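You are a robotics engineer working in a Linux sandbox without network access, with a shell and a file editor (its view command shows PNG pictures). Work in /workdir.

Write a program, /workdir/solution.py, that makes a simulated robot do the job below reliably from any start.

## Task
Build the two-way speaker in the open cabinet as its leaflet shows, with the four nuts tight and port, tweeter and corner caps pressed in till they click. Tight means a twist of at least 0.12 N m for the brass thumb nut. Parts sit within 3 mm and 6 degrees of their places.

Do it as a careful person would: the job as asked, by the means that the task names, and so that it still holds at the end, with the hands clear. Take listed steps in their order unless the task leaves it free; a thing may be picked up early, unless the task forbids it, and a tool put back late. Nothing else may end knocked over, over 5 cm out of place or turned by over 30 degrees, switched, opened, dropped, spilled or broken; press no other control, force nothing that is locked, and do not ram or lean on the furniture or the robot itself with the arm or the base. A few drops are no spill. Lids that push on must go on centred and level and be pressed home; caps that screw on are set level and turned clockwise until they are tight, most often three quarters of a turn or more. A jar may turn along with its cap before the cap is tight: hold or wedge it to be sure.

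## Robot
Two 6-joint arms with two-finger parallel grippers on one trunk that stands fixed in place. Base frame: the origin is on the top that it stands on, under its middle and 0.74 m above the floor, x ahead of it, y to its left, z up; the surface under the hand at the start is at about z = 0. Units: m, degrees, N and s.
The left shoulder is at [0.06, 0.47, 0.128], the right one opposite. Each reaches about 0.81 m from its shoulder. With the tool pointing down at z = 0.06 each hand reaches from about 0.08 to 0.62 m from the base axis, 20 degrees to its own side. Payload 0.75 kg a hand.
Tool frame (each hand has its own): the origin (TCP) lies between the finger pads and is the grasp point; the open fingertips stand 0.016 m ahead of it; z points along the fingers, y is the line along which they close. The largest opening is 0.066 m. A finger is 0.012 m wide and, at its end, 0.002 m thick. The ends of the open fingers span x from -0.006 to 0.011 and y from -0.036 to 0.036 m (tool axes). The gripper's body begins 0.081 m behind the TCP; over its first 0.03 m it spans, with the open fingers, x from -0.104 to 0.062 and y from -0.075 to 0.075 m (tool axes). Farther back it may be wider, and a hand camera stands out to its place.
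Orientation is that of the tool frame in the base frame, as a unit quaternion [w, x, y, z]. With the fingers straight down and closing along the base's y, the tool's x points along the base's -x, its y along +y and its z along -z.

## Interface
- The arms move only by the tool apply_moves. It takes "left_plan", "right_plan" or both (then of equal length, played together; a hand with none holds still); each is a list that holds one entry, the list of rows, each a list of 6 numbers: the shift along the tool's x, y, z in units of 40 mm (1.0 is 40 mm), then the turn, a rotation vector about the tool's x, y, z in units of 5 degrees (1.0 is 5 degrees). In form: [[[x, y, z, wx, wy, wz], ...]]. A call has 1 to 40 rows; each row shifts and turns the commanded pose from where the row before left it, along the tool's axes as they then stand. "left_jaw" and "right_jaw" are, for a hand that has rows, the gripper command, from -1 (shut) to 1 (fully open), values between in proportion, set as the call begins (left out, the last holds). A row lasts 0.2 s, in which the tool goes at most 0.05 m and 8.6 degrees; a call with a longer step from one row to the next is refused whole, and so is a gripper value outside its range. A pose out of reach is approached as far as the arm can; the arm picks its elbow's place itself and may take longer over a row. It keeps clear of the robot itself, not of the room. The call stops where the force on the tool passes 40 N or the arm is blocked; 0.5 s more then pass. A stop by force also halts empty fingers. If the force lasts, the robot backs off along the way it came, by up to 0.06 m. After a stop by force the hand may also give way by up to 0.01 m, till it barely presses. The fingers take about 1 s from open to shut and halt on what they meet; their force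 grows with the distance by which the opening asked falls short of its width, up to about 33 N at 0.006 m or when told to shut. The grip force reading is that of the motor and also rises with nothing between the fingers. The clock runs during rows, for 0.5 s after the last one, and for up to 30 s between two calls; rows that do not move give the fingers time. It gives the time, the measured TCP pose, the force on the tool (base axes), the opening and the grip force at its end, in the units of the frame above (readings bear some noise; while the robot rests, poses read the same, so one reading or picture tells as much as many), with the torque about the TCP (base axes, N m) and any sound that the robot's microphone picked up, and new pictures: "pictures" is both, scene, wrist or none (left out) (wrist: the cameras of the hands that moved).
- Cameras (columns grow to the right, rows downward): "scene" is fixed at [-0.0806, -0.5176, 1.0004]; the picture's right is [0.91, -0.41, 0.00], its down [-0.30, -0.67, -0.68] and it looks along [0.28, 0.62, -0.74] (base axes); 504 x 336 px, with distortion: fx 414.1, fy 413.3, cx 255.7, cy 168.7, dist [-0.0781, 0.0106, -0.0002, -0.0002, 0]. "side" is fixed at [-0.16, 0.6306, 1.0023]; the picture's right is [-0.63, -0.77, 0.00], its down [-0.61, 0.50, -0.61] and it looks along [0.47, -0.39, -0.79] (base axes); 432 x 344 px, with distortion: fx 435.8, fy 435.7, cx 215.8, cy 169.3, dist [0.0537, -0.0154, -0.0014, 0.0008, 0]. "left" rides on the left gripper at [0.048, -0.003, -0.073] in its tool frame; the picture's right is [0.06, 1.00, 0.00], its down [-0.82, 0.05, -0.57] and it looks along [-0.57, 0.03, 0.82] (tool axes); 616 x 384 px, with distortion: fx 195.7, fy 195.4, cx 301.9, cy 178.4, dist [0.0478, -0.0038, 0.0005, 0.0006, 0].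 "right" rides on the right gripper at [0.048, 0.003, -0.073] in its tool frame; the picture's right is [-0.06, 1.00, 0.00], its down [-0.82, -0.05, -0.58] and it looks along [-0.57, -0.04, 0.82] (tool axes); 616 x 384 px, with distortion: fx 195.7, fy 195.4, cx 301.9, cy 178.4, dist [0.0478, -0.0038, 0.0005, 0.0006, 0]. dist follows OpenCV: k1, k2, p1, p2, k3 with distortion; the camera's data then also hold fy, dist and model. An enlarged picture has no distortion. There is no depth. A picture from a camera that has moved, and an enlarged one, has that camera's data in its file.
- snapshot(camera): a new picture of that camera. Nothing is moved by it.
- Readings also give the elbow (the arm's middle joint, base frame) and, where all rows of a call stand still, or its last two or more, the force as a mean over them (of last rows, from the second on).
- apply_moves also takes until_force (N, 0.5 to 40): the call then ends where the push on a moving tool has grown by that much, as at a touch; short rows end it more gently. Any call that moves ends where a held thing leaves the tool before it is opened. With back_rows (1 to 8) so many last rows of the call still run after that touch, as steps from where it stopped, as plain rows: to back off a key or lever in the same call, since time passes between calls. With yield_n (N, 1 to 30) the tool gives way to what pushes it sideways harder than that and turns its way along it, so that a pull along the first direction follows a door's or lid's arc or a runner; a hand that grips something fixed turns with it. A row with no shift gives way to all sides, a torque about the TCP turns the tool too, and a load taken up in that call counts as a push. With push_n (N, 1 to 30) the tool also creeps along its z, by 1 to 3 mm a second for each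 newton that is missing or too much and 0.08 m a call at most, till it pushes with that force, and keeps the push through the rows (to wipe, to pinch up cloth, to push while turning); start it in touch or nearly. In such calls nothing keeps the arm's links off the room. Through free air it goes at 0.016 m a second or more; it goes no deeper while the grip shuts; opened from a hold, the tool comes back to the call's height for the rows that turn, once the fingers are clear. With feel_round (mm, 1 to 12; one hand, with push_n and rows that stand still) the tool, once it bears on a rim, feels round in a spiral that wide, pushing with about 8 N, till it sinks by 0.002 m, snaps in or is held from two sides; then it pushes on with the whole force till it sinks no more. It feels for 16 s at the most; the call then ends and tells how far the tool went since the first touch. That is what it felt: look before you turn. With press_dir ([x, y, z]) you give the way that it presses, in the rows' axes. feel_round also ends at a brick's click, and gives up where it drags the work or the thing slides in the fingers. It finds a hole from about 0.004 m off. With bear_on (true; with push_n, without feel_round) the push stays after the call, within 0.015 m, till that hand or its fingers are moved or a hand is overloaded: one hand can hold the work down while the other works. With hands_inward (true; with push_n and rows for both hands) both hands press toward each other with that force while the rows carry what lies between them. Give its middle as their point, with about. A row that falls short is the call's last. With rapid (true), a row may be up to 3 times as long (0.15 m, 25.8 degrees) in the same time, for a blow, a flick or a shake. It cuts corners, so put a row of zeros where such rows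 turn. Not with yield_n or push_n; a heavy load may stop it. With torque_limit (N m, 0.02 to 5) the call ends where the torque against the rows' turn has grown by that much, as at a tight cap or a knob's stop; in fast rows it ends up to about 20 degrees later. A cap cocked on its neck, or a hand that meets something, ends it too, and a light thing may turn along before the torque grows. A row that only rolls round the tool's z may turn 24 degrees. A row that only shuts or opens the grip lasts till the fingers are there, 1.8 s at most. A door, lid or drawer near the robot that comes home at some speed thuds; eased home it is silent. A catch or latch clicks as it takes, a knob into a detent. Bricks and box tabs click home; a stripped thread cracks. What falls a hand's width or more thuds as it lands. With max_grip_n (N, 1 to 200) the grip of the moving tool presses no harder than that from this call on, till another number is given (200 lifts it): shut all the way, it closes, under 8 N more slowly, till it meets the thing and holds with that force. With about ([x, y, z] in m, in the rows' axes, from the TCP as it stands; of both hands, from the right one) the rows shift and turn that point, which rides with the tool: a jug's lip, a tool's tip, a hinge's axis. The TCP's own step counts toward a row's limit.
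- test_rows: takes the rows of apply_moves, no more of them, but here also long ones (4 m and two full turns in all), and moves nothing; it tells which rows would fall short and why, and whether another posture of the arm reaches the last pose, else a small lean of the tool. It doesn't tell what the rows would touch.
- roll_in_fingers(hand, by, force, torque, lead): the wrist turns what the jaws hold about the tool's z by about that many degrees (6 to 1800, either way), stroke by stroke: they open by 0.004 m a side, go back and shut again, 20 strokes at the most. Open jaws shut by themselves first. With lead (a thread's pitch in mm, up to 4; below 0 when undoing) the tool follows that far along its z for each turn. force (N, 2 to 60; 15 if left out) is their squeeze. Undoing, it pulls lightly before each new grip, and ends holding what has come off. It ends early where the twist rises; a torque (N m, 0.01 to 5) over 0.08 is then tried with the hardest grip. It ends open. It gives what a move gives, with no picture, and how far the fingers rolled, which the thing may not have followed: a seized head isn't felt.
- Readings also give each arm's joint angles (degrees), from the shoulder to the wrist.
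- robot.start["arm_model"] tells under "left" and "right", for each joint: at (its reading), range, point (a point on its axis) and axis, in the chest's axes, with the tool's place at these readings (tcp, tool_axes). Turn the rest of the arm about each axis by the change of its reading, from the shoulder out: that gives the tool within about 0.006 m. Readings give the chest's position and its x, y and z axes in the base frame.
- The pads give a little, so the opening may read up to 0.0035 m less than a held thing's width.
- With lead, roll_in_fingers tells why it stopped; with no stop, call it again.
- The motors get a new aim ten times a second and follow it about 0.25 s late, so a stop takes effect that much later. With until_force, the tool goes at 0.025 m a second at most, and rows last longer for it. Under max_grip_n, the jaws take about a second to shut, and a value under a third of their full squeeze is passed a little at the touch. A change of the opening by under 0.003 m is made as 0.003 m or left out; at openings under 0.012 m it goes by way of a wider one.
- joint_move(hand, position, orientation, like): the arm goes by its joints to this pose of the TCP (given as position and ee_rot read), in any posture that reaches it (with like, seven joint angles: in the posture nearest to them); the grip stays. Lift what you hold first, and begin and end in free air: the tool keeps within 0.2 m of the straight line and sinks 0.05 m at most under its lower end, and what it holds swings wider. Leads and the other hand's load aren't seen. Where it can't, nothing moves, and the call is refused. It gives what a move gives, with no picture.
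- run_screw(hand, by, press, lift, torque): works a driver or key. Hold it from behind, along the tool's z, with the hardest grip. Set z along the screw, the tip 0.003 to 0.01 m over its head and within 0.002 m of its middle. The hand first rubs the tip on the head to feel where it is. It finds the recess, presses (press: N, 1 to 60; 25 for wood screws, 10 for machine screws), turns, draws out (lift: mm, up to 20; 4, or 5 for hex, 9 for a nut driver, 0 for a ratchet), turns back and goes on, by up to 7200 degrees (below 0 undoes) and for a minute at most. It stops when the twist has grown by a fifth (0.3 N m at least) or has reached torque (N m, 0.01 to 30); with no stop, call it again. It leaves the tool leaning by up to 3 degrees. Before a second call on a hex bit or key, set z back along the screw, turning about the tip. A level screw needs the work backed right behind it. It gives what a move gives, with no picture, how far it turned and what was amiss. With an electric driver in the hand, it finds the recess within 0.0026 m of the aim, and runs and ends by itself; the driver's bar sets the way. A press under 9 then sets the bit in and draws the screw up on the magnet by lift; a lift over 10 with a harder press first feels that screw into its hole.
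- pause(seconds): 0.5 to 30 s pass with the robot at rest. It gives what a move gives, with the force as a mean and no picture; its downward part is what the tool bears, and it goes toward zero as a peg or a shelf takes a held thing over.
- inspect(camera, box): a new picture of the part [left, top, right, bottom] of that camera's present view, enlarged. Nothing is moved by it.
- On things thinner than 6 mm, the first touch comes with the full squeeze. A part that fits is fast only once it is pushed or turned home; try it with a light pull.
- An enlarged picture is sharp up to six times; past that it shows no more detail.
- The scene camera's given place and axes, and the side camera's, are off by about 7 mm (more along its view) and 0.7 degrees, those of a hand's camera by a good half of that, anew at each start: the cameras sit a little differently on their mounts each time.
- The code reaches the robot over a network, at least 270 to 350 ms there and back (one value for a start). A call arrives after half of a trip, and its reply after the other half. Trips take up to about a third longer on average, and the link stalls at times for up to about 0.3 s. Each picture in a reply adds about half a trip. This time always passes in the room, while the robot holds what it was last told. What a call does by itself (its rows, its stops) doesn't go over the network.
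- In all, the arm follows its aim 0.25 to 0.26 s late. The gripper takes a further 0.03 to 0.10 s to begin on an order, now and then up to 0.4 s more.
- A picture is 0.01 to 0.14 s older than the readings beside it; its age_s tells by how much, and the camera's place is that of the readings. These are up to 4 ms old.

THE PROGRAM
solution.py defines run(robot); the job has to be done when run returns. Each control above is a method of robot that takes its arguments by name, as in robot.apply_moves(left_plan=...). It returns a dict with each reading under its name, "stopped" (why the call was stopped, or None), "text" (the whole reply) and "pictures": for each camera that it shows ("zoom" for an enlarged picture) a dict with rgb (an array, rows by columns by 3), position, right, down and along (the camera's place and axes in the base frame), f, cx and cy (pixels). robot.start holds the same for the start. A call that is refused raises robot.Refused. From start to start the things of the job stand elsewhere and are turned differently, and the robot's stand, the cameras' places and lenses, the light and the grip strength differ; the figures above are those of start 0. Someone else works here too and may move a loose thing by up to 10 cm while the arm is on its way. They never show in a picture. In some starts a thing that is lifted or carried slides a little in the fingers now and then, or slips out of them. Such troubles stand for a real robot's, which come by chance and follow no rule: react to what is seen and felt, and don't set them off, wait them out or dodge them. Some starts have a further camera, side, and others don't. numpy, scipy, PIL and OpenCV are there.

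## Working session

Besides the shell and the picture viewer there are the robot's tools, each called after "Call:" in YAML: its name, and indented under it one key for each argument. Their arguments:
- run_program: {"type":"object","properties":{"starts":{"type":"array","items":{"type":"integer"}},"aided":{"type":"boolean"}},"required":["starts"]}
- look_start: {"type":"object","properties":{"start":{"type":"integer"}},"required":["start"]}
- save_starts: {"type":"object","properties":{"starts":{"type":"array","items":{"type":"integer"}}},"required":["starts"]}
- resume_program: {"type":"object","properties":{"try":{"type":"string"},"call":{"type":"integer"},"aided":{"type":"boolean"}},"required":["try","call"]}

Start 0 reads:
time: 0.0
left_position: [0.3974, 0.4421, 0.2587]
left_ee_rot: [-0.005, 0.0, 1.0, 0.002]
left_ft_force: [1.4, -0.1, 0.5]
left_moment: [0.04, 0.01, -0.02]
left_opening: 0.066
left_finger_force: 0.0
left_joint angles: [4.8, -3.4, 0.0, 88.1, -0.1, 95.9, 4.7]
left_elbow: [0.1022, 0.467, 0.431]
right_position: [0.3952, -0.4702, 0.2043]
right_ee_rot: [-0.005, -0.003, 1.0, -0.001]
right_ft_force: [0.2, -0.5, 1.1]
right_moment: [-0.01, 0.02, -0.03]
right_opening: 0.066
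right_finger_force: 0.1
right_joint angles: [0.1, -4.0, 0.0, 99.2, -0.1, 85.4, -0.3]
right_elbow: [0.0989, -0.4701, 0.4311]
chest position: [0.0, -0.0002, 0.1279]
chest axes: [[1.0, 0.0, 0.0], [0.0, 1.0, 0.0], [0.0, 0.0, 1.0]]
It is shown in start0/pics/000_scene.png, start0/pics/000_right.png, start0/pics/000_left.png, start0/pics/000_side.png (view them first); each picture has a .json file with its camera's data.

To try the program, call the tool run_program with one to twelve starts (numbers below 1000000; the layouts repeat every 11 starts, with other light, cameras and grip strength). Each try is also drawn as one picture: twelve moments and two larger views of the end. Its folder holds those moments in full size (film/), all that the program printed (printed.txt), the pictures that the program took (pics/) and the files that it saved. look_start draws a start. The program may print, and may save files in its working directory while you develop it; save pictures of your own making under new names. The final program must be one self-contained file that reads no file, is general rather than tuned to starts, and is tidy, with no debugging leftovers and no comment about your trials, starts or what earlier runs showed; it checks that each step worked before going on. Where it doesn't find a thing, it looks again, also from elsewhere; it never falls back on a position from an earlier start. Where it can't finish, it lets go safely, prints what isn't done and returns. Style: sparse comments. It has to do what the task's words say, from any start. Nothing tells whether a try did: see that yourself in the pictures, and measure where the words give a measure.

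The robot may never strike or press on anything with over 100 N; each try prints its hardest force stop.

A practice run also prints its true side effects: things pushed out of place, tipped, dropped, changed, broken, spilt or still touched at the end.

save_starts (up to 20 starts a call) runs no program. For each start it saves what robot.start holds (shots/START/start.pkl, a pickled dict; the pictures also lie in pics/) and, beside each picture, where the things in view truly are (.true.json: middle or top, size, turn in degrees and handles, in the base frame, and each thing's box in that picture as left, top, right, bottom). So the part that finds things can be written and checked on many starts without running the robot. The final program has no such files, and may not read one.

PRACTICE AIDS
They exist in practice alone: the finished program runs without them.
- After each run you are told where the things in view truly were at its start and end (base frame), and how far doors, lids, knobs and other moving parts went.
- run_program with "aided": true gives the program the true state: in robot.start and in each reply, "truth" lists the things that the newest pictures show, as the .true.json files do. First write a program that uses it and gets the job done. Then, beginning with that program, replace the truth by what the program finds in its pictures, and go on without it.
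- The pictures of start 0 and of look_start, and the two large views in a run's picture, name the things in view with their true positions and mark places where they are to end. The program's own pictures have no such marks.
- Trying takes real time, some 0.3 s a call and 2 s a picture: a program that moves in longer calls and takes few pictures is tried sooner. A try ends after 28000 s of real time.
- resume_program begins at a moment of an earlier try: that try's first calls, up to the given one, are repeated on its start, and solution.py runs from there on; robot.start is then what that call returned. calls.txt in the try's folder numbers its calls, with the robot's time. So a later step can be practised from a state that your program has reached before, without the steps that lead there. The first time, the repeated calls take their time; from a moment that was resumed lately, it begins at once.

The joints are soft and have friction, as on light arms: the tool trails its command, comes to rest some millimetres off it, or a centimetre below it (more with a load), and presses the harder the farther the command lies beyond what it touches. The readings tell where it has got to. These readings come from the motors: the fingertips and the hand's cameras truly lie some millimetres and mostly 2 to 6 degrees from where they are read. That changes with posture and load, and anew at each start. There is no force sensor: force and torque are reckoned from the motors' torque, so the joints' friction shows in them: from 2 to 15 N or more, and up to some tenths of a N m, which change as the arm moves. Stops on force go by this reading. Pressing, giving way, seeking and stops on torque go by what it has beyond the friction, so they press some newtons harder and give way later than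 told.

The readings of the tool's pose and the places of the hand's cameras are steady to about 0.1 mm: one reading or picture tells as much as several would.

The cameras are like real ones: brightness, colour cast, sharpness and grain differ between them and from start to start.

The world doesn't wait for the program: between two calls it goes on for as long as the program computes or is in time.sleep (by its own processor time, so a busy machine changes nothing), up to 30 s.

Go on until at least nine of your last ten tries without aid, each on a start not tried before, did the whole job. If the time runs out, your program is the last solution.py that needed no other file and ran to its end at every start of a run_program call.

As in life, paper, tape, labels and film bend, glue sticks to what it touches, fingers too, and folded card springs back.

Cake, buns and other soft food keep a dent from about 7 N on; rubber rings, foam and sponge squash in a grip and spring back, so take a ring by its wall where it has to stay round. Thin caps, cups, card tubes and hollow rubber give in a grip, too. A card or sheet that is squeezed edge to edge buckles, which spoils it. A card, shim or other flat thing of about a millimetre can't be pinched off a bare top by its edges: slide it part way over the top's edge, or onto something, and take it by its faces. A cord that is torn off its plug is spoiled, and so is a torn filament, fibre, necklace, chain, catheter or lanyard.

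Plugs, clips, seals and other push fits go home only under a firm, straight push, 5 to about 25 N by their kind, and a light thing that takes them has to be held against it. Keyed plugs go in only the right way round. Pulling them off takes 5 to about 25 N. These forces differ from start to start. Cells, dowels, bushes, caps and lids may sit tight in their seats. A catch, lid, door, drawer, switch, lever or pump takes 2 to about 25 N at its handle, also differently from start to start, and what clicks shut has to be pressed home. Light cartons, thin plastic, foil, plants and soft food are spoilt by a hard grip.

```bash
cd /workdir; ls -laR . | head -50; cat start0/pics/*.json; nproc; free -g; python3 -c "import cv2, scipy, numpy; print(cv2.__version__, scipy.__version__, numpy.__version__)"
```

```text
.:
total 16
drwxr-xr-x  4 agent agent 4096 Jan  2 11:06 .
drwxr-xr-x 22 root  root  4096 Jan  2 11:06 ..
drwxr-xr-x  2 agent agent 4096 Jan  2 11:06 pics
drwxr-xr-x  3 agent agent 4096 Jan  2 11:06 start0

./pics:
total 8
drwxr-xr-x 2 agent agent 4096 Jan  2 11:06 .
drwxr-xr-x 4 agent agent 4096 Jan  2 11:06 ..

./start0:
total 12
drwxr-xr-x 3 agent agent 4096 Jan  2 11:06 .
drwxr-xr-x 4 agent agent 4096 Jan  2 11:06 ..
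drwxr-xr-x 2 agent agent 4096 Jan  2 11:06 pics

./start0/pics:
total 1124
drwxr-xr-x 2 agent agent   4096 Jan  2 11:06 .
drwxr-xr-x 3 agent agent   4096 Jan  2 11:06 ..
-rw-r--r-- 1 agent agent    276 Jan  1  1970 000_left.json
-rw-r--r-- 1 agent agent 297501 Jan  1  1970 000_left.png
-rw-r--r-- 1 agent agent    276 Jan  1  1970 000_right.json
-rw-r--r-- 1 agent agent 308527 Jan  1  1970 000_right.png
-rw-r--r-- 1 agent agent    279 Jan  1  1970 000_scene.json
-rw-r--r-- 1 agent agent 268586 Jan  1  1970 000_scene.png
-rw-r--r-- 1 agent agent    276 Jan  1  1970 000_side.json
-rw-r--r-- 1 agent agent 245581 Jan  1  1970 000_side.png
{"position": [0.3509, 0.4387, 0.3316], "right": [-0.0592, 0.9982, 0.0027], "down": [0.8233, 0.0473, 0.5656], "along": [0.5644, 0.0357, -0.8247], "f": 195.7, "cx": 301.9, "cy": 178.4, "fy": 195.4, "dist": [0.0478, -0.0038, 0.0005, 0.0006, 0], "model": "radial", "age_s": 0.028}{"position": [0.3481, -0.467, 0.279], "right": [0.0553, 0.9985, -0.0039], "down": [0.823, -0.0433, 0.5663], "along": [0.5653, -0.0345, -0.8242], "f": 195.7, "cx": 301.9, "cy": 178.4, "fy": 195.4, "dist": [0.0478, -0.0038, 0.0005, 0.0006, 0], "model": "radial", "age_s": 0.049}{"position": [-0.0806, -0.5176, 1.0004], "right": [0.9108, -0.4129, 0.0], "down": [-0.3042, -0.671, -0.6762], "along": [0.2792, 0.6159, -0.7367], "f": 414.1, "cx": 255.7, "cy": 168.7, "fy": 413.3, "dist": [-0.0781, 0.0106, -0.0002, -0.0002, 0], "model": "radial", "age_s": 0.061}{"position": [-0.16, 0.6306, 1.0023], "right": [-0.6327, -0.7744, 0.0], "down": [-0.6116, 0.4997, -0.6134], "along": [0.475, -0.3881, -0.7898], "f": 435.8, "cx": 215.8, "cy": 169.3, "fy": 435.7, "dist": [0.0537, -0.0154, -0.0014, 0.0008, 0], "model": "radial", "age_s": 0.063}2
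               total        used        free      shared  buff/cache   available
Mem:               3           0           3           0           0           3
Swap:              0           0           0
4.12.0 1.16.1 2.3.5
```

View /workdir/start0/pics/000_scene.png

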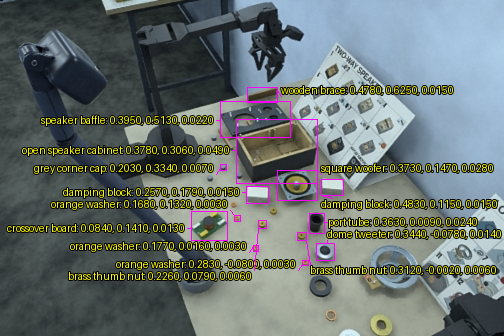

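View /workdir/start0/pics/000_right.png

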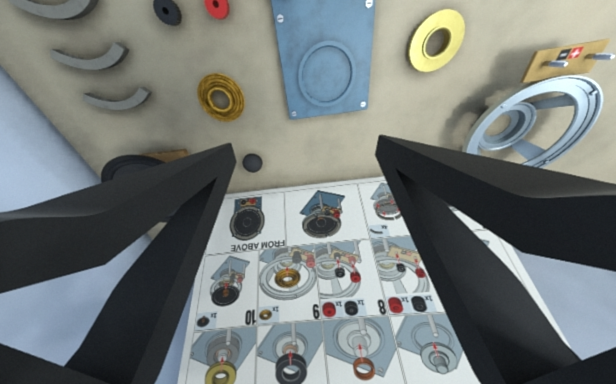

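View /workdir/start0/pics/000_left.png

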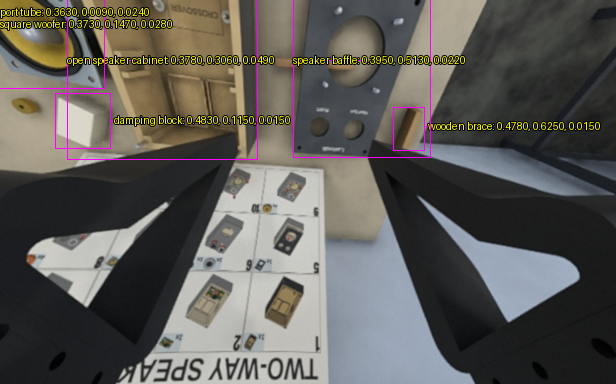

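View /workdir/start0/pics/000_side.png

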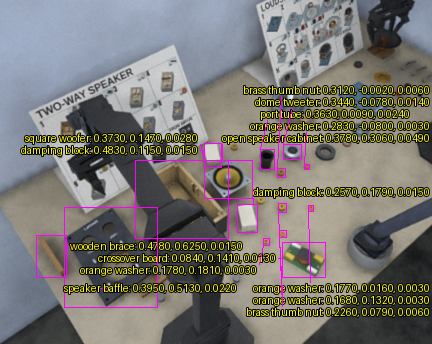

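Call:
save_starts:
  starts: [0,1,2,3,4,5,6,7,8,9,10,11,12,13,14,15,16,17,18,19]

```text
shots/0: start.pkl, pics/000_scene.true.json, pics/000_right.true.json, pics/000_left.true.json, pics/000_side.true.json
shots/1: start.pkl, pics/000_scene.true.json, pics/000_right.true.json, pics/000_left.true.json, pics/000_side.true.json
shots/2: start.pkl, pics/000_scene.true.json, pics/000_right.true.json, pics/000_left.true.json, pics/000_side.true.json
shots/3: start.pkl, pics/000_scene.true.json, pics/000_right.true.json, pics/000_left.true.json, pics/000_side.true.json
shots/4: start.pkl, pics/000_scene.true.json, pics/000_right.true.json, pics/000_left.true.json, pics/000_side.true.json
shots/5: start.pkl, pics/000_scene.true.json, pics/000_right.true.json, pics/000_left.true.json, pics/000_side.true.json
shots/6: start.pkl, pics/000_scene.true.json, pics/000_right.true.json, pics/000_left.true.json, pics/000_side.true.json
shots/7: start.pkl, pics/000_scene.true.json, pics/000_right.true.json, pics/000_left.true.json, pics/000_side.true.json
shots/8: start.pkl, pics/000_scene.true.json, pics/000_right.true.json, pics/000_left.true.json, pics/000_side.true.json
shots/9: start.pkl, pics/000_scene.true.json, pics/000_right.true.json, pics/000_left.true.json, pics/000_side.true.json
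shots/10: start.pkl, pics/000_scene.true.json, pics/000_right.true.json, pics/000_left.true.json, pics/000_side.true.json
shots/11: start.pkl, pics/000_scene.true.json, pics/000_right.true.json, pics/000_left.true.json, pics/000_side.true.json
shots/12: start.pkl, pics/000_scene.true.json, pics/000_right.true.json, pics/000_left.true.json, pics/000_side.true.json
shots/13: start.pkl, pics/000_scene.true.json, pics/000_right.true.json, pics/000_left.true.json, pics/000_side.true.json
shots/14: start.pkl, pics/000_scene.true.json, pics/000_right.true.json, pics/000_left.true.json, pics/000_side.true.json
shots/15: start.pkl, pics/000_scene.true.json, pics/000_right.true.json, pics/000_left.true.json, pics/000_side.true.json
shots/16: start.pkl, pics/000_scene.true.json, pics/000_right.true.json, pics/000_left.true.json, pics/000_side.true.json
shots/17: start.pkl, pics/000_scene.true.json, pics/000_right.true.json, pics/000_left.true.json, pics/000_side.true.json
shots/18: start.pkl, pics/000_scene.true.json, pics/000_right.true.json, pics/000_left.true.json, pics/000_side.true.json
shots/19: start.pkl, pics/000_scene.true.json, pics/000_right.true.json, pics/000_left.true.json, pics/000_side.true.json
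```

```bash
cd /workdir; ls -R shots/0 shots/1; cat shots/0/pics/000_scene.true.json; echo; python3 -c "
import pickle
d=pickle.load(open('shots/0/start.pkl','rb'))
for k,v in d.items():
    if k=='pictures':
        for c,p in v.items(): print(c, {a:(b.shape if hasattr(b,'shape') else b) for a,b in p.items()})
    else: print(k, ':', v)
"
```

```text
shots/0:
pics
start.pkl

shots/0/pics:
000_left.json
000_left.png
000_left.true.json
000_right.json
000_right.png
000_right.true.json
000_scene.json
000_scene.png
000_scene.true.json
000_side.json
000_side.png
000_side.true.json

shots/1:
pics
start.pkl

shots/1/pics:
000_left.json
000_left.png
000_left.true.json
000_right.json
000_right.png
000_right.true.json
000_scene.json
000_scene.png
000_scene.true.json
000_side.json
000_side.png
000_side.true.json
{"time_s": 0.0, "things": [{"name": "open speaker cabinet", "centre": [0.378, 0.306, 0.049], "size": [0.14, 0.22, 0.097], "yaw": -92.0, "tilt": 0, "foot_top_z": [0.0, 0.097], "box": [236, 119, 317, 183]}, {"name": "crossover board", "centre": [0.084, 0.141, 0.013], "size": [0.092, 0.056, 0.025], "yaw": 17.0, "tilt": 0, "foot_top_z": [0.0, 0.025], "box": [191, 211, 227, 240]}, {"name": "wooden brace", "centre": [0.478, 0.625, 0.015], "size": [0.121, 0.012, 0.03], "yaw": -180.0, "tilt": 0, "foot_top_z": [0.0, 0.03], "box": [247, 87, 277, 102]}, {"name": "damping block", "centre": [0.257, 0.179, 0.015], "size": [0.04, 0.064, 0.03], "yaw": 60.0, "tilt": 0, "foot_top_z": [0.0, 0.03], "box": [246, 186, 268, 203]}, {"name": "damping block", "centre": [0.483, 0.115, 0.015], "size": [0.04, 0.064, 0.03], "yaw": -120.0, "tilt": 0, "foot_top_z": [0.0, 0.03], "box": [321, 179, 343, 195]}, {"name": "speaker baffle", "centre": [0.395, 0.513, 0.022], "size": [0.14, 0.22, 0.028], "yaw": -92.0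, "tilt": 6, "foot_top_z": [0.0, 0.044], "box": [220, 101, 290, 137]}, {"name": "square woofer", "centre": [0.373, 0.147, 0.028], "size": [0.094, 0.094, 0.056], "yaw": -95.0, "tilt": 0, "foot_top_z": [0.0, 0.056], "box": [277, 170, 317, 200]}, {"name": "orange washer", "centre": [0.178, 0.181, 0.003], "size": [0.016, 0.016, 0.005], "yaw": -175.0, "tilt": 0, "foot_top_z": [0.0, 0.005]}, {"name": "orange washer", "centre": [0.283, -0.08, 0.003], "size": [0.016, 0.016, 0.005], "yaw": -157.0, "tilt": 0, "foot_top_z": [0.0, 0.005], "box": [302, 260, 308, 265]}, {"name": "orange washer", "centre": [0.177, 0.016, 0.003], "size": [0.016, 0.016, 0.005], "yaw": -62.0, "tilt": 0, "foot_top_z": [0.0, 0.005], "box": [253, 245, 258, 251]}, {"name": "orange washer", "centre": [0.168, 0.132, 0.003], "size": [0.016, 0.016, 0.005], "yaw": 95.0, "tilt": 0, "foot_top_z": [0.0, 0.005], "box": [234, 215, 240, 221]}, {"name": "port tube", "centre": [0.363, 0.009, 0.024], "size": [0.042, 0.042, 0.048], "yaw": 180.0, "tilt": 0, "foot_top_z": [0.0, 0.048], "box": [309, 213, 324, 233]}, {"name": "dome tweeter", "centre": [0.344, -0.078, 0.014], "size": [0.05, 0.05, 0.027], "yaw": 179.0, "tilt": 0, "foot_top_z": [0.0, 0.027], "box": [316, 243, 334, 260]}, {"name": "brass thumb nut", "centre": [0.312, -0.002, 0.006], "size": [0.021, 0.021, 0.012], "yaw": 174.0, "tilt": 0, "foot_top_z": [0.0, 0.012], "box": [297, 232, 306, 240]}, {"name": "grey corner cap", "centre": [0.203, 0.334, 0.007], "size": [0.018, 0.018, 0.013], "yaw": -37.0, "tilt": 0, "foot_top_z": [0.0, 0.013], "box": [220, 164, 226, 170]}, {"name": "brass thumb nut", "centre": [0.226, 0.079, 0.006], "size": [0.021, 0.021, 0.012], "yaw": -62.0, "tilt": 0, "foot_top_z": [0.0, 0.012], "box": [258, 220, 266, 228]}]}
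stopped : None
text : time: 0.0
left_position: [0.3974, 0.4421, 0.2587]
left_ee_rot: [-0.005, 0.0, 1.0, 0.002]
left_ft_force: [1.4, -0.1, 0.5]
left_moment: [0.04, 0.01, -0.02]
left_opening: 0.066
left_finger_force: 0.0
left_joint angles: [4.8, -3.4, 0.0, 88.1, -0.1, 95.9, 4.7]
left_elbow: [0.1022, 0.467, 0.431]
right_position: [0.3952, -0.4702, 0.2043]
right_ee_rot: [-0.005, -0.003, 1.0, -0.001]
right_ft_force: [0.2, -0.5, 1.1]
right_moment: [-0.01, 0.02, -0.03]
right_opening: 0.066
right_finger_force: 0.1
right_joint angles: [0.1, -4.0, 0.0, 99.2, -0.1, 85.4, -0.3]
right_elbow: [0.0989, -0.4701, 0.4311]
chest position: [0.0, -0.0002, 0.1279]
chest axes: [[1.0, 0.0, 0.0], [0.0, 1.0, 0.0], [0.0, 0.0, 1.0]]
time : 0.0
left_position : [0.3974, 0.4421, 0.2587]
left_ee_rot : [-0.005, 0.0, 1.0, 0.002]
left_ft_force : [1.4, -0.1, 0.5]
left_moment : [0.04, 0.01, -0.02]
left_opening : 0.066
left_finger_force : 0.0
left_joint angles : [4.8, -3.4, 0.0, 88.1, -0.1, 95.9, 4.7]
left_elbow : [0.1022, 0.467, 0.431]
right_position : [0.3952, -0.4702, 0.2043]
right_ee_rot : [-0.005, -0.003, 1.0, -0.001]
right_ft_force : [0.2, -0.5, 1.1]
right_moment : [-0.01, 0.02, -0.03]
right_opening : 0.066
right_finger_force : 0.1
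right_joint angles : [0.1, -4.0, 0.0, 99.2, -0.1, 85.4, -0.3]
right_elbow : [0.0989, -0.4701, 0.4311]
chest position : [0.0, -0.0002, 0.1279]
chest axes : [[1.0, 0.0, 0.0], [0.0, 1.0, 0.0], [0.0, 0.0, 1.0]]
scene {'position': (3,), 'right': (3,), 'down': (3,), 'along': (3,), 'f': 414.1, 'cx': 255.7, 'cy': 168.7, 'fy': 413.3, 'dist': (5,), 'model': 'radial', 'age_s': 0.061, 'rgb': (336, 504, 3)}
right {'position': (3,), 'right': (3,), 'down': (3,), 'along': (3,), 'f': 195.7, 'cx': 301.9, 'cy': 178.4, 'fy': 195.4, 'dist': (5,), 'model': 'radial', 'age_s': 0.049, 'rgb': (384, 616, 3)}
left {'position': (3,), 'right': (3,), 'down': (3,), 'along': (3,), 'f': 195.7, 'cx': 301.9, 'cy': 178.4, 'fy': 195.4, 'dist': (5,), 'model': 'radial', 'age_s': 0.028, 'rgb': (384, 616, 3)}
side {'position': (3,), 'right': (3,), 'down': (3,), 'along': (3,), 'f': 435.8, 'cx': 215.8, 'cy': 169.3, 'fy': 435.7, 'dist': (5,), 'model': 'radial', 'age_s': 0.063, 'rgb': (344, 432, 3)}
arm_model : {'left': {'at': [4.78, -3.36, 0.0, 88.12, -0.1, 95.89, 4.7], 'range': [[-175.0, 175.0], [-104.0, 70.0], [0.0, 0.0], [2.0, 178.0], [-175.0, 175.0], [-105.0, 126.0], [-175.0, 175.0]], 'point': [[0.06, 0.47, -0.048], [0.06, 0.47, 0.0], [0.06, 0.47, 0.0], [0.1017, 0.4665, 0.303], [0.3002, 0.4499, 0.3212], [0.3994, 0.4416, 0.3304], [0.3983, 0.4419, 0.2256]], 'axis': [[0.0, 0.0, -1.0], [0.0834, 0.9965, 0.0], [0.0, 0.0, 0.0], [0.0834, 0.9965, 0.0], [-0.9924, 0.083, -0.0912], [0.0832, 0.9965, 0.0017], [0.0113, -0.0027, 0.9999]], 'slides': [False, False, False, False, False, False, False], 'tcp': [0.3973, 0.4421, 0.1306], 'tool_axes': [[-0.9999, 0.0004, 0.0105], [0.0004, 1.0, 0.0027], [-0.0105, 0.0027, -0.9999]]}, 'right': {'at': [0.05, -3.95, 0.0, 99.17, -0.15, 85.4, -0.25], 'range': [[-175.0, 175.0], [-104.0, 70.0],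 [0.0, 0.0], [2.0, 178.0], [-175.0, 175.0], [-105.0, 126.0], [-175.0, 175.0]], 'point': [[0.06, -0.47, -0.048], [0.06, -0.47, 0.0], [0.06, -0.47, 0.0], [0.0987, -0.47, 0.3034], [0.2979, -0.4698, 0.2853], [0.3975, -0.4697, 0.2762], [0.3964, -0.47, 0.1714]], 'axis': [[0.0, 0.0, 1.0], [-0.0009, 1.0, 0.0], [0.0, 0.0, 0.0], [-0.0009, 1.0, 0.0], [0.9959, 0.0009, -0.0909], [-0.0011, 1.0, -0.0026], [-0.0107, -0.0026, -0.9999]], 'slides': [False, False, False, False, False, False, False], 'tcp': [0.3954, -0.4702, 0.0764], 'tool_axes': [[-0.9999, -0.0047, 0.0099], [-0.0047, 1.0, -0.0025], [-0.0099, -0.0026, -0.9999]]}}
```

```bash
cd /workdir; cat > /tmp/t.py <<'E'
import json,glob,pickle,numpy as np
for s in range(20):
    seen={}
    for f in sorted(glob.glob(f'shots/{s}/pics/*.true.json')):
        for t in json.load(open(f))['things']:
            seen[(t['name'],tuple(t['centre']))]=t
    d=pickle.load(open(f'shots/{s}/start.pkl','rb'))
    print('==',s,list(d['pictures']), d['left_position'], d['right_position'], d['chest position'],d['pictures']['scene']['position'],d['pictures']['scene']['rgb'].shape)
    if s<12:
      for k in sorted(seen):
        t=seen[k]; print('   ',t['name'],t['centre'],t['size'],t['yaw'],t['tilt'],{a:b for a,b in t.items() if a not in('name','centre','size','yaw','tilt','box','foot_top_z')})
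E
python3 /tmp/t.py
```

```text
== 0 ['scene', 'right', 'left', 'side'] [0.3974, 0.4421, 0.2587] [0.3952, -0.4702, 0.2043] [0.0, -0.0002, 0.1279] [-0.0806 -0.5176  1.0004] (336, 504, 3)
    brass thumb nut [0.226, 0.079, 0.006] [0.021, 0.021, 0.012] -62.0 0 {}
    brass thumb nut [0.312, -0.002, 0.006] [0.021, 0.021, 0.012] 174.0 0 {}
    crossover board [0.084, 0.141, 0.013] [0.092, 0.056, 0.025] 17.0 0 {}
    damping block [0.257, 0.179, 0.015] [0.04, 0.064, 0.03] 60.0 0 {}
    damping block [0.483, 0.115, 0.015] [0.04, 0.064, 0.03] -120.0 0 {}
    dome tweeter [0.344, -0.078, 0.014] [0.05, 0.05, 0.027] 179.0 0 {}
    grey corner cap [0.203, 0.334, 0.007] [0.018, 0.018, 0.013] -37.0 0 {}
    open speaker cabinet [0.378, 0.306, 0.049] [0.14, 0.22, 0.097] -92.0 0 {}
    orange washer [0.168, 0.132, 0.003] [0.016, 0.016, 0.005] 95.0 0 {}
    orange washer [0.177, 0.016, 0.003] [0.016, 0.016, 0.005] -62.0 0 {}
    orange washer [0.178, 0.181, 0.003] [0.016, 0.016, 0.005] -175.0 0 {}
    orange washer [0.283, -0.08, 0.003] [0.016, 0.016, 0.005] -157.0 0 {}
    port tube [0.363, 0.009, 0.024] [0.042, 0.042, 0.048] 180.0 0 {}
    speaker baffle [0.395, 0.513, 0.022] [0.14, 0.22, 0.028] -92.0 6 {}
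    square woofer [0.373, 0.147, 0.028] [0.094, 0.094, 0.056] -95.0 0 {}
    wooden brace [0.478, 0.625, 0.015] [0.121, 0.012, 0.03] -180.0 0 {}
== 1 ['scene', 'right', 'left', 'side'] [0.3406, 0.3158, 0.2361] [0.3955, -0.4698, 0.2044] [-0.0, 0.0001, 0.1279] [-0.0057 -0.6331  0.8444] (336, 504, 3)
    brass thumb nut [0.406, 0.12, 0.006] [0.021, 0.021, 0.012] 42.0 0 {}
    brass thumb nut [0.518, -0.117, 0.006] [0.021, 0.021, 0.012] 24.0 0 {}
    crossover board [0.255, 0.019, 0.013] [0.092, 0.056, 0.025] -94.0 0 {}
    damping block [0.274, -0.098, 0.015] [0.04, 0.064, 0.03] -74.0 0 {}
    damping block [0.491, 0.172, 0.015] [0.04, 0.064, 0.03] -7.0 0 {}
    dome tweeter [0.38, -0.129, 0.014] [0.05, 0.05, 0.027] -141.0 0 {}
    grey corner cap [0.384, 0.249, 0.007] [0.018, 0.018, 0.013] -146.0 0 {}
    open speaker cabinet [0.24, 0.206, 0.049] [0.14, 0.22, 0.097] 93.0 0 {}
    orange washer [0.192, 0.029, 0.003] [0.016, 0.016, 0.005] -102.0 0 {}
    orange washer [0.195, -0.09, 0.003] [0.016, 0.016, 0.005] 52.0 0 {}
    orange washer [0.461, -0.099, 0.003] [0.016, 0.016, 0.005] -127.0 0 {}
    orange washer [0.523, -0.165, 0.003] [0.016, 0.016, 0.005] 76.0 0 {}
    port tube [0.617, -0.078, 0.024] [0.042, 0.042, 0.048] 8.0 0 {}
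    speaker baffle [0.245, 0.438, 0.026] [0.14, 0.22, 0.028] 176.0 6 {}
    square woofer [0.357, 0.036, 0.028] [0.094, 0.094, 0.056] -90.0 0 {}
    wooden brace [0.488, 0.292, 0.015] [0.121, 0.012, 0.03] 71.0 0 {}
== 2 ['scene', 'right', 'left', 'side'] [0.3869, 0.3912, 0.2965] [0.2888, -0.0267, 0.2335] [-0.0001, 0.0001, 0.128] [-0.3665 -0.5244  0.3288] (336, 504, 3)
    brass thumb nut [0.326, -0.066, 0.006] [0.021, 0.021, 0.012] -162.0 0 {}
    brass thumb nut [0.462, -0.101, 0.006] [0.021, 0.021, 0.012] -41.0 0 {}
    crossover board [0.124, -0.151, 0.013] [0.092, 0.056, 0.025] 4.0 0 {}
    damping block [0.485, 0.053, 0.015] [0.04, 0.064, 0.03] -95.0 0 {}
    damping block [0.611, -0.114, 0.015] [0.04, 0.064, 0.03] -157.0 0 {}
    dome tweeter [0.216, -0.082, 0.014] [0.05, 0.05, 0.027] -93.0 0 {}
    grey corner cap [0.503, 0.388, 0.007] [0.018, 0.018, 0.013] -158.0 0 {}
    open speaker cabinet [0.35, 0.198, 0.049] [0.14, 0.22, 0.097] -90.0 0 {}
    orange washer [0.241, 0.097, 0.003] [0.016, 0.016, 0.005] -31.0 0 {}
    orange washer [0.254, -0.165, 0.003] [0.016, 0.016, 0.005] -127.0 0 {}
    orange washer [0.469, 0.003, 0.003] [0.016, 0.016, 0.005] 84.0 0 {}
    orange washer [0.488, -0.18, 0.003] [0.016, 0.016, 0.005] 66.0 0 {}
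    port tube [0.363, -0.18, 0.024] [0.042, 0.042, 0.048] -68.0 0 {}
    speaker baffle [0.325, 0.366, 0.026] [0.14, 0.22, 0.028] -96.0 0 {}
    square woofer [0.335, 0.045, 0.028] [0.094, 0.094, 0.056] -54.0 0 {}
    wooden brace [0.295, 0.49, 0.015] [0.121, 0.012, 0.03] 171.0 0 {}
== 3 ['scene', 'right', 'left', 'side'] [0.2826, 0.3087, 0.361] [0.2893, -0.0237, 0.2329] [0.0, 0.0002, 0.1278] [-0.14   -0.371   0.8563] (336, 504, 3)
    brass thumb nut [0.442, -0.057, 0.006] [0.021, 0.021, 0.012] 88.0 0 {}
    brass thumb nut [0.536, -0.09, 0.006] [0.021, 0.021, 0.012] 170.0 0 {}
    crossover board [0.202, 0.359, 0.013] [0.092, 0.056, 0.025] -153.0 0 {}
    damping block [0.14, 0.085, 0.015] [0.04, 0.064, 0.03] 20.0 0 {}
    damping block [0.474, 0.033, 0.015] [0.04, 0.064, 0.03] 69.0 0 {}
    dome tweeter [0.607, -0.099, 0.014] [0.05, 0.05, 0.027] 11.0 0 {}
    grey corner cap [0.236, 0.452, 0.007] [0.018, 0.018, 0.013] -10.0 0 {}
    open speaker cabinet [0.406, 0.183, 0.049] [0.14, 0.22, 0.097] -90.0 0 {}
    orange washer [0.103, -0.143, 0.003] [0.016, 0.016, 0.005] 89.0 0 {}
    orange washer [0.163, -0.088, 0.003] [0.016, 0.016, 0.005] 15.0 0 {}
    orange washer [0.354, -0.085, 0.003] [0.016, 0.016, 0.005] 7.0 0 {}
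    orange washer [0.471, -0.172, 0.003] [0.016, 0.016, 0.005] -69.0 0 {}
    port tube [0.299, -0.101, 0.024] [0.042, 0.042, 0.048] -99.0 0 {}
    speaker baffle [0.405, 0.351, 0.026] [0.14, 0.22, 0.028] -89.0 0 {}
    square woofer [0.35, 0.009, 0.028] [0.094, 0.094, 0.056] -166.0 0 {}
    wooden brace [0.563, 0.507, 0.015] [0.121, 0.012, 0.03] 59.0 0 {}
== 4 ['scene', 'right', 'left', 'side'] [0.2991, 0.3984, 0.3136] [0.3955, -0.4706, 0.2043] [-0.0001, -0.0, 0.1281] [ 0.0293 -0.4818  0.98  ] (336, 504, 3)
    brass thumb nut [0.149, -0.15, 0.006] [0.021, 0.021, 0.012] 70.0 0 {}
    brass thumb nut [0.43, 0.054, 0.006] [0.021, 0.021, 0.012] -122.0 0 {}
    crossover board [0.161, 0.248, 0.013] [0.092, 0.056, 0.025] -158.0 0 {}
    damping block [0.181, 0.151, 0.015] [0.04, 0.064, 0.03] 109.0 0 {}
    damping block [0.617, -0.112, 0.015] [0.04, 0.064, 0.03] 161.0 0 {}
    dome tweeter [0.186, 0.061, 0.014] [0.05, 0.05, 0.027] 168.0 0 {}
    grey corner cap [0.274, 0.515, 0.007] [0.018, 0.018, 0.013] -4.0 0 {}
    open speaker cabinet [0.36, 0.19, 0.049] [0.14, 0.22, 0.097] -90.0 0 {}
    orange washer [0.257, -0.104, 0.003] [0.016, 0.016, 0.005] 25.0 0 {}
    orange washer [0.263, 0.054, 0.003] [0.016, 0.016, 0.005] 153.0 0 {}
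    orange washer [0.266, -0.169, 0.003] [0.016, 0.016, 0.005] 6.0 0 {}
    orange washer [0.491, -0.075, 0.003] [0.016, 0.016, 0.005] 130.0 0 {}
    port tube [0.435, -0.127, 0.024] [0.042, 0.042, 0.048] 30.0 0 {}
    speaker baffle [0.358, 0.349, 0.026] [0.14, 0.22, 0.028] -89.0 0 {}
    square woofer [0.341, 0.039, 0.028] [0.094, 0.094, 0.056] 177.0 0 {}
    wooden brace [0.455, 0.469, 0.015] [0.121, 0.012, 0.03] -8.0 0 {}
== 5 ['scene', 'right', 'left', 'side'] [0.3301, 0.2576, 0.2776] [0.2891, -0.0252, 0.233] [-0.0001, -0.0, 0.128] [-0.1393 -0.2663  0.8693] (336, 504, 3)
    brass thumb nut [0.389, 0.005, 0.006] [0.021, 0.021, 0.012] 81.0 0 {}
    brass thumb nut [0.414, -0.08, 0.006] [0.021, 0.021, 0.012] 84.0 0 {}
    crossover board [0.183, 0.079, 0.013] [0.092, 0.056, 0.025] -109.0 0 {}
    damping block [0.451, 0.011, 0.015] [0.04, 0.064, 0.03] -91.0 0 {}
    damping block [0.483, -0.071, 0.015] [0.04, 0.064, 0.03] 180.0 0 {}
    dome tweeter [0.259, -0.137, 0.014] [0.05, 0.05, 0.027] -92.0 0 {}
    grey corner cap [0.143, 0.328, 0.007] [0.018, 0.018, 0.013] -120.0 0 {}
    open speaker cabinet [0.367, 0.201, 0.049] [0.14, 0.22, 0.097] -95.0 0 {}
    orange washer [0.155, 0.225, 0.003] [0.016, 0.016, 0.005] -145.0 0 {}
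    orange washer [0.321, -0.126, 0.003] [0.016, 0.016, 0.005] 48.0 0 {}
    orange washer [0.392, 0.053, 0.003] [0.016, 0.016, 0.005] -114.0 0 {}
    orange washer [0.505, -0.159, 0.003] [0.016, 0.016, 0.005] 16.0 0 {}
    port tube [0.56, -0.065, 0.024] [0.042, 0.042, 0.048] 93.0 0 {}
    speaker baffle [0.264, 0.445, 0.026] [0.14, 0.22, 0.028] -168.0 1 {}
    square woofer [0.306, 0.042, 0.028] [0.094, 0.094, 0.056] 90.0 0 {}
    wooden brace [0.506, 0.476, 0.015] [0.121, 0.012, 0.03] 79.0 0 {}
== 6 ['scene', 'right', 'left', 'side'] [0.3868, 0.3283, 0.2352] [0.2896, -0.019, 0.233] [-0.0001, -0.0002, 0.1279] [-0.0699 -0.2448  0.9041] (336, 504, 3)
    brass thumb nut [0.165, 0.095, 0.006] [0.021, 0.021, 0.012] -171.0 0 {}
    brass thumb nut [0.306, -0.103, 0.006] [0.021, 0.021, 0.012] 69.0 0 {}
    crossover board [0.056, 0.12, 0.013] [0.092, 0.056, 0.025] -69.0 0 {}
    damping block [0.387, -0.143, 0.015] [0.04, 0.064, 0.03] -149.0 0 {}
    damping block [0.485, 0.044, 0.015] [0.04, 0.064, 0.03] -108.0 0 {}
    dome tweeter [0.634, -0.11, 0.014] [0.05, 0.05, 0.027] -90.0 0 {}
    grey corner cap [0.459, 0.308, 0.007] [0.018, 0.018, 0.013] 150.0 0 {}
    open speaker cabinet [0.36, 0.19, 0.049] [0.14, 0.22, 0.097] -90.0 0 {}
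    orange washer [0.16, 0.025, 0.003] [0.016, 0.016, 0.005] -75.0 0 {}
    orange washer [0.18, -0.072, 0.003] [0.016, 0.016, 0.005] -63.0 0 {}
    orange washer [0.212, -0.033, 0.003] [0.016, 0.016, 0.005] 27.0 0 {}
    orange washer [0.498, -0.161, 0.003] [0.016, 0.016, 0.005] 108.0 0 {}
    port tube [0.542, -0.078, 0.024] [0.042, 0.042, 0.048] 75.0 0 {}
    speaker baffle [0.268, 0.355, 0.026] [0.14, 0.22, 0.028] -89.0 0 {}
    square woofer [0.381, 0.012, 0.028] [0.094, 0.094, 0.056] -93.0 0 {}
    wooden brace [0.474, 0.506, 0.015] [0.121, 0.012, 0.03] 21.0 0 {}
== 7 ['scene', 'right', 'left', 'side'] [0.327, 0.3025, 0.3327] [0.3954, -0.4702, 0.2044] [0.0002, 0.0001, 0.128] [0.1399 0.87   0.6737] (336, 504, 3)
    brass thumb nut [0.5, -0.023, 0.006] [0.021, 0.021, 0.012] 180.0 0 {}
    brass thumb nut [0.559, -0.126, 0.006] [0.021, 0.021, 0.012] 18.0 0 {}
    crossover board [0.108, 0.225, 0.013] [0.092, 0.056, 0.025] -178.0 0 {}
    damping block [0.441, -0.107, 0.015] [0.04, 0.064, 0.03] -91.0 0 {}
    damping block [0.65, -0.077, 0.015] [0.04, 0.064, 0.03] 93.0 0 {}
    dome tweeter [0.439, 0.018, 0.014] [0.05, 0.05, 0.027] -104.0 0 {}
    grey corner cap [0.119, 0.305, 0.007] [0.018, 0.018, 0.013] -10.0 0 {}
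    open speaker cabinet [0.335, 0.198, 0.049] [0.14, 0.22, 0.097] -89.0 0 {}
    orange washer [0.093, 0.004, 0.003] [0.016, 0.016, 0.005] -88.0 0 {}
    orange washer [0.151, 0.115, 0.003] [0.016, 0.016, 0.005] 144.0 0 {}
    orange washer [0.423, -0.053, 0.003] [0.016, 0.016, 0.005] -139.0 0 {}
    orange washer [0.486, 0.099, 0.003] [0.016, 0.016, 0.005] 165.0 0 {}
    port tube [0.357, -0.113, 0.024] [0.042, 0.042, 0.048] -92.0 0 {}
    speaker baffle [0.336, 0.366, 0.026] [0.14, 0.22, 0.028] -94.0 0 {}
    square woofer [0.248, 0.034, 0.028] [0.094, 0.094, 0.056] 82.0 0 {}
    wooden brace [0.448, 0.514, 0.015] [0.121, 0.012, 0.03] -135.0 0 {}
== 8 ['scene', 'right', 'left', 'side'] [0.4217, 0.3507, 0.2366] [0.3951, -0.4701, 0.2043] [-0.0001, -0.0002, 0.128] [-0.1204 -0.5197  0.8998] (336, 504, 3)
    brass thumb nut [0.087, 0.026, 0.006] [0.021, 0.021, 0.012] 155.0 0 {}
    brass thumb nut [0.506, 0.127, 0.006] [0.021, 0.021, 0.012] -142.0 0 {}
    crossover board [0.357, -0.172, 0.013] [0.092, 0.056, 0.025] 3.0 0 {}
    damping block [0.481, 0.072, 0.015] [0.04, 0.064, 0.03] -87.0 0 {}
    damping block [0.494, -0.007, 0.015] [0.04, 0.064, 0.03] -108.0 0 {}
    dome tweeter [0.523, -0.119, 0.014] [0.05, 0.05, 0.027] -79.0 0 {}
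    grey corner cap [0.244, 0.472, 0.007] [0.018, 0.018, 0.013] -110.0 0 {}
    open speaker cabinet [0.318, 0.188, 0.049] [0.14, 0.22, 0.097] 92.0 0 {}
    orange washer [0.122, -0.031, 0.003] [0.016, 0.016, 0.005] -177.0 0 {}
    orange washer [0.135, 0.065, 0.003] [0.016, 0.016, 0.005] -159.0 0 {}
    orange washer [0.201, 0.017, 0.003] [0.016, 0.016, 0.005] -56.0 0 {}
    orange washer [0.206, -0.054, 0.003] [0.016, 0.016, 0.005] -157.0 0 {}
    port tube [0.336, -0.085, 0.024] [0.042, 0.042, 0.048] -63.0 0 {}
    speaker baffle [0.361, 0.401, 0.025] [0.14, 0.22, 0.028] -6.0 6 {}
    square woofer [0.357, 0.022, 0.028] [0.094, 0.094, 0.056] -91.0 0 {}
    wooden brace [0.089, 0.258, 0.015] [0.121, 0.012, 0.03] 80.0 0 {}
== 9 ['scene', 'right', 'left', 'side'] [0.2925, 0.2008, 0.2658] [0.3507, -0.0526, 0.2323] [0.0002, 0.0001, 0.1279] [-0.1056 -0.4926  1.1508] (336, 504, 3)
    brass thumb nut [0.141, 0.04, 0.006] [0.021, 0.021, 0.012] 54.0 0 {}
    brass thumb nut [0.419, 0.009, 0.006] [0.021, 0.021, 0.012] 117.0 0 {}
    crossover board [0.169, 0.126, 0.013] [0.092, 0.056, 0.025] -155.0 0 {}
    damping block [0.47, 0.069, 0.015] [0.04, 0.064, 0.03] -93.0 0 {}
    damping block [0.473, -0.184, 0.015] [0.04, 0.064, 0.03] 99.0 0 {}
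    dome tweeter [0.67, -0.062, 0.014] [0.05, 0.05, 0.027] 49.0 0 {}
    grey corner cap [0.136, 0.266, 0.007] [0.018, 0.018, 0.013] -161.0 0 {}
    open speaker cabinet [0.363, 0.187, 0.049] [0.14, 0.22, 0.097] -91.0 0 {}
    orange washer [0.035, -0.07, 0.003] [0.016, 0.016, 0.005] -39.0 0 {}
    orange washer [0.246, -0.01, 0.003] [0.016, 0.016, 0.005] -128.0 0 {}
    orange washer [0.252, -0.067, 0.003] [0.016, 0.016, 0.005] -16.0 0 {}
    orange washer [0.391, -0.068, 0.003] [0.016, 0.016, 0.005] 52.0 0 {}
    port tube [0.126, -0.033, 0.024] [0.042, 0.042, 0.048] -129.0 0 {}
    speaker baffle [0.392, 0.36, 0.024] [0.14, 0.22, 0.028] -86.0 5 {}
    square woofer [0.327, 0.034, 0.028] [0.094, 0.094, 0.056] -94.0 0 {}
    wooden brace [0.407, 0.505, 0.015] [0.121, 0.012, 0.03] -1.0 0 {}
== 10 ['scene', 'right', 'left', 'side'] [0.3743, 0.4365, 0.3014] [0.3955, -0.4698, 0.2047] [0.0001, -0.0, 0.128] [-0.2191 -0.5296  0.9079] (336, 504, 3)
    brass thumb nut [0.179, 0.357, 0.006] [0.021, 0.021, 0.012] 52.0 0 {}
    brass thumb nut [0.272, 0.138, 0.006] [0.021, 0.021, 0.012] 95.0 0 {}
    crossover board [0.101, 0.162, 0.013] [0.092, 0.056, 0.025] -27.0 0 {}
    damping block [0.479, 0.124, 0.015] [0.04, 0.064, 0.03] -98.0 0 {}
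    damping block [0.49, 0.05, 0.015] [0.04, 0.064, 0.03] -90.0 0 {}
    dome tweeter [0.155, -0.14, 0.014] [0.05, 0.05, 0.027] -126.0 0 {}
    grey corner cap [0.208, 0.273, 0.007] [0.018, 0.018, 0.013] 106.0 0 {}
    open speaker cabinet [0.378, 0.242, 0.049] [0.14, 0.22, 0.097] -93.0 0 {}
    orange washer [0.265, -0.105, 0.003] [0.016, 0.016, 0.005] 96.0 0 {}
    orange washer [0.287, 0.037, 0.003] [0.016, 0.016, 0.005] 67.0 0 {}
    orange washer [0.372, -0.127, 0.003] [0.016, 0.016, 0.005] 143.0 0 {}
    orange washer [0.396, 0.015, 0.003] [0.016, 0.016, 0.005] -135.0 0 {}
    port tube [0.479, -0.017, 0.024] [0.042, 0.042, 0.048] 53.0 0 {}
    speaker baffle [0.369, 0.422, 0.026] [0.14, 0.22, 0.028] -91.0 0 {}
    square woofer [0.374, 0.097, 0.028] [0.094, 0.094, 0.056] -83.0 0 {}
    wooden brace [0.494, 0.545, 0.015] [0.121, 0.012, 0.03] 156.0 0 {}
== 11 ['scene', 'right', 'left', 'side'] [0.3232, 0.346, 0.2818] [0.3954, -0.4702, 0.2044] [-0.0001, 0.0, 0.1278] [-0.2082 -0.6563  0.8013] (336, 504, 3)
    brass thumb nut [0.226, 0.079, 0.006] [0.021, 0.021, 0.012] -62.0 0 {}
    brass thumb nut [0.312, -0.002, 0.006] [0.021, 0.021, 0.012] 174.0 0 {}
    crossover board [0.084, 0.141, 0.013] [0.092, 0.056, 0.025] 17.0 0 {}
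    damping block [0.257, 0.179, 0.015] [0.04, 0.064, 0.03] 60.0 0 {}
    damping block [0.483, 0.115, 0.015] [0.04, 0.064, 0.03] -120.0 0 {}
    dome tweeter [0.344, -0.078, 0.014] [0.05, 0.05, 0.027] 179.0 0 {}
    grey corner cap [0.203, 0.334, 0.007] [0.018, 0.018, 0.013] -37.0 0 {}
    open speaker cabinet [0.378, 0.306, 0.049] [0.14, 0.22, 0.097] -92.0 0 {}
    orange washer [0.168, 0.132, 0.003] [0.016, 0.016, 0.005] 95.0 0 {}
    orange washer [0.177, 0.016, 0.003] [0.016, 0.016, 0.005] -62.0 0 {}
    orange washer [0.178, 0.181, 0.003] [0.016, 0.016, 0.005] -175.0 0 {}
    orange washer [0.283, -0.08, 0.003] [0.016, 0.016, 0.005] -157.0 0 {}
    port tube [0.363, 0.009, 0.024] [0.042, 0.042, 0.048] 180.0 0 {}
    speaker baffle [0.395, 0.513, 0.022] [0.14, 0.22, 0.028] -92.0 6 {}
    square woofer [0.373, 0.147, 0.028] [0.094, 0.094, 0.056] -95.0 0 {}
    wooden brace [0.478, 0.625, 0.015] [0.121, 0.012, 0.03] -180.0 0 {}
== 12 ['scene', 'right', 'left', 'side'] [0.3825, 0.3892, 0.3018] [0.3956, -0.4697, 0.2047] [-0.0001, 0.0, 0.1279] [-0.1478 -0.5303  0.8572] (336, 504, 3)
== 13 ['scene', 'right', 'left', 'side'] [0.3421, 0.3684, 0.2684] [0.3959, -0.47, 0.2043] [0.0001, 0.0, 0.128] [-0.0388 -0.4497  0.9613] (336, 504, 3)
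== 14 ['scene', 'right', 'left', 'side'] [0.4057, 0.3464, 0.2582] [0.2888, -0.0254, 0.233] [0.0, 0.0001, 0.1278] [ 0.416  -0.678   0.5697] (336, 504, 3)
== 15 ['scene', 'right', 'left', 'side'] [0.3204, 0.4175, 0.3141] [0.2901, -0.0095, 0.2335] [-0.0001, -0.0001, 0.1279] [-0.1024 -0.2844  0.9219] (336, 504, 3)
== 16 ['scene', 'right', 'left', 'side'] [0.2791, 0.3121, 0.3628] [0.3953, -0.4711, 0.2045] [-0.0001, 0.0001, 0.1279] [-0.0982 -0.6144  0.8393] (336, 504, 3)
== 17 ['scene', 'right', 'left', 'side'] [0.3385, 0.2462, 0.2352] [0.3502, -0.0561, 0.2329] [-0.0001, -0.0001, 0.1282] [-0.0885  0.0146  0.6445] (336, 504, 3)
== 18 ['scene', 'right', 'left', 'side'] [0.3055, 0.3257, 0.3558] [0.3955, -0.47, 0.2044] [0.0003, -0.0, 0.1282] [-0.1676 -0.4554  0.8419] (336, 504, 3)
== 19 ['scene', 'right', 'left', 'side'] [0.3186, 0.2721, 0.2371] [0.3952, -0.4703, 0.2044] [-0.0001, 0.0001, 0.1279] [-0.0999 -0.5653  0.8751] (336, 504, 3)
```

```bash
cd /workdir; python3 -c "
import cv2,numpy as np,pickle
ims=[]
for s in range(12):
    d=pickle.load(open(f'shots/{s}/start.pkl','rb'))
    im=d['pictures']['scene']['rgb'][:,:,::-1].copy()
    im=cv2.resize(im,(504,336))
    cv2.putText(im,str(s),(5,20),0,0.7,(0,0,255),2)
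    ims.append(im)
cv2.imwrite('/tmp/m.png',np.vstack([np.hstack(ims[i*3:i*3+3]) for i in range(4)]))
"
```

```text
(no output)
```

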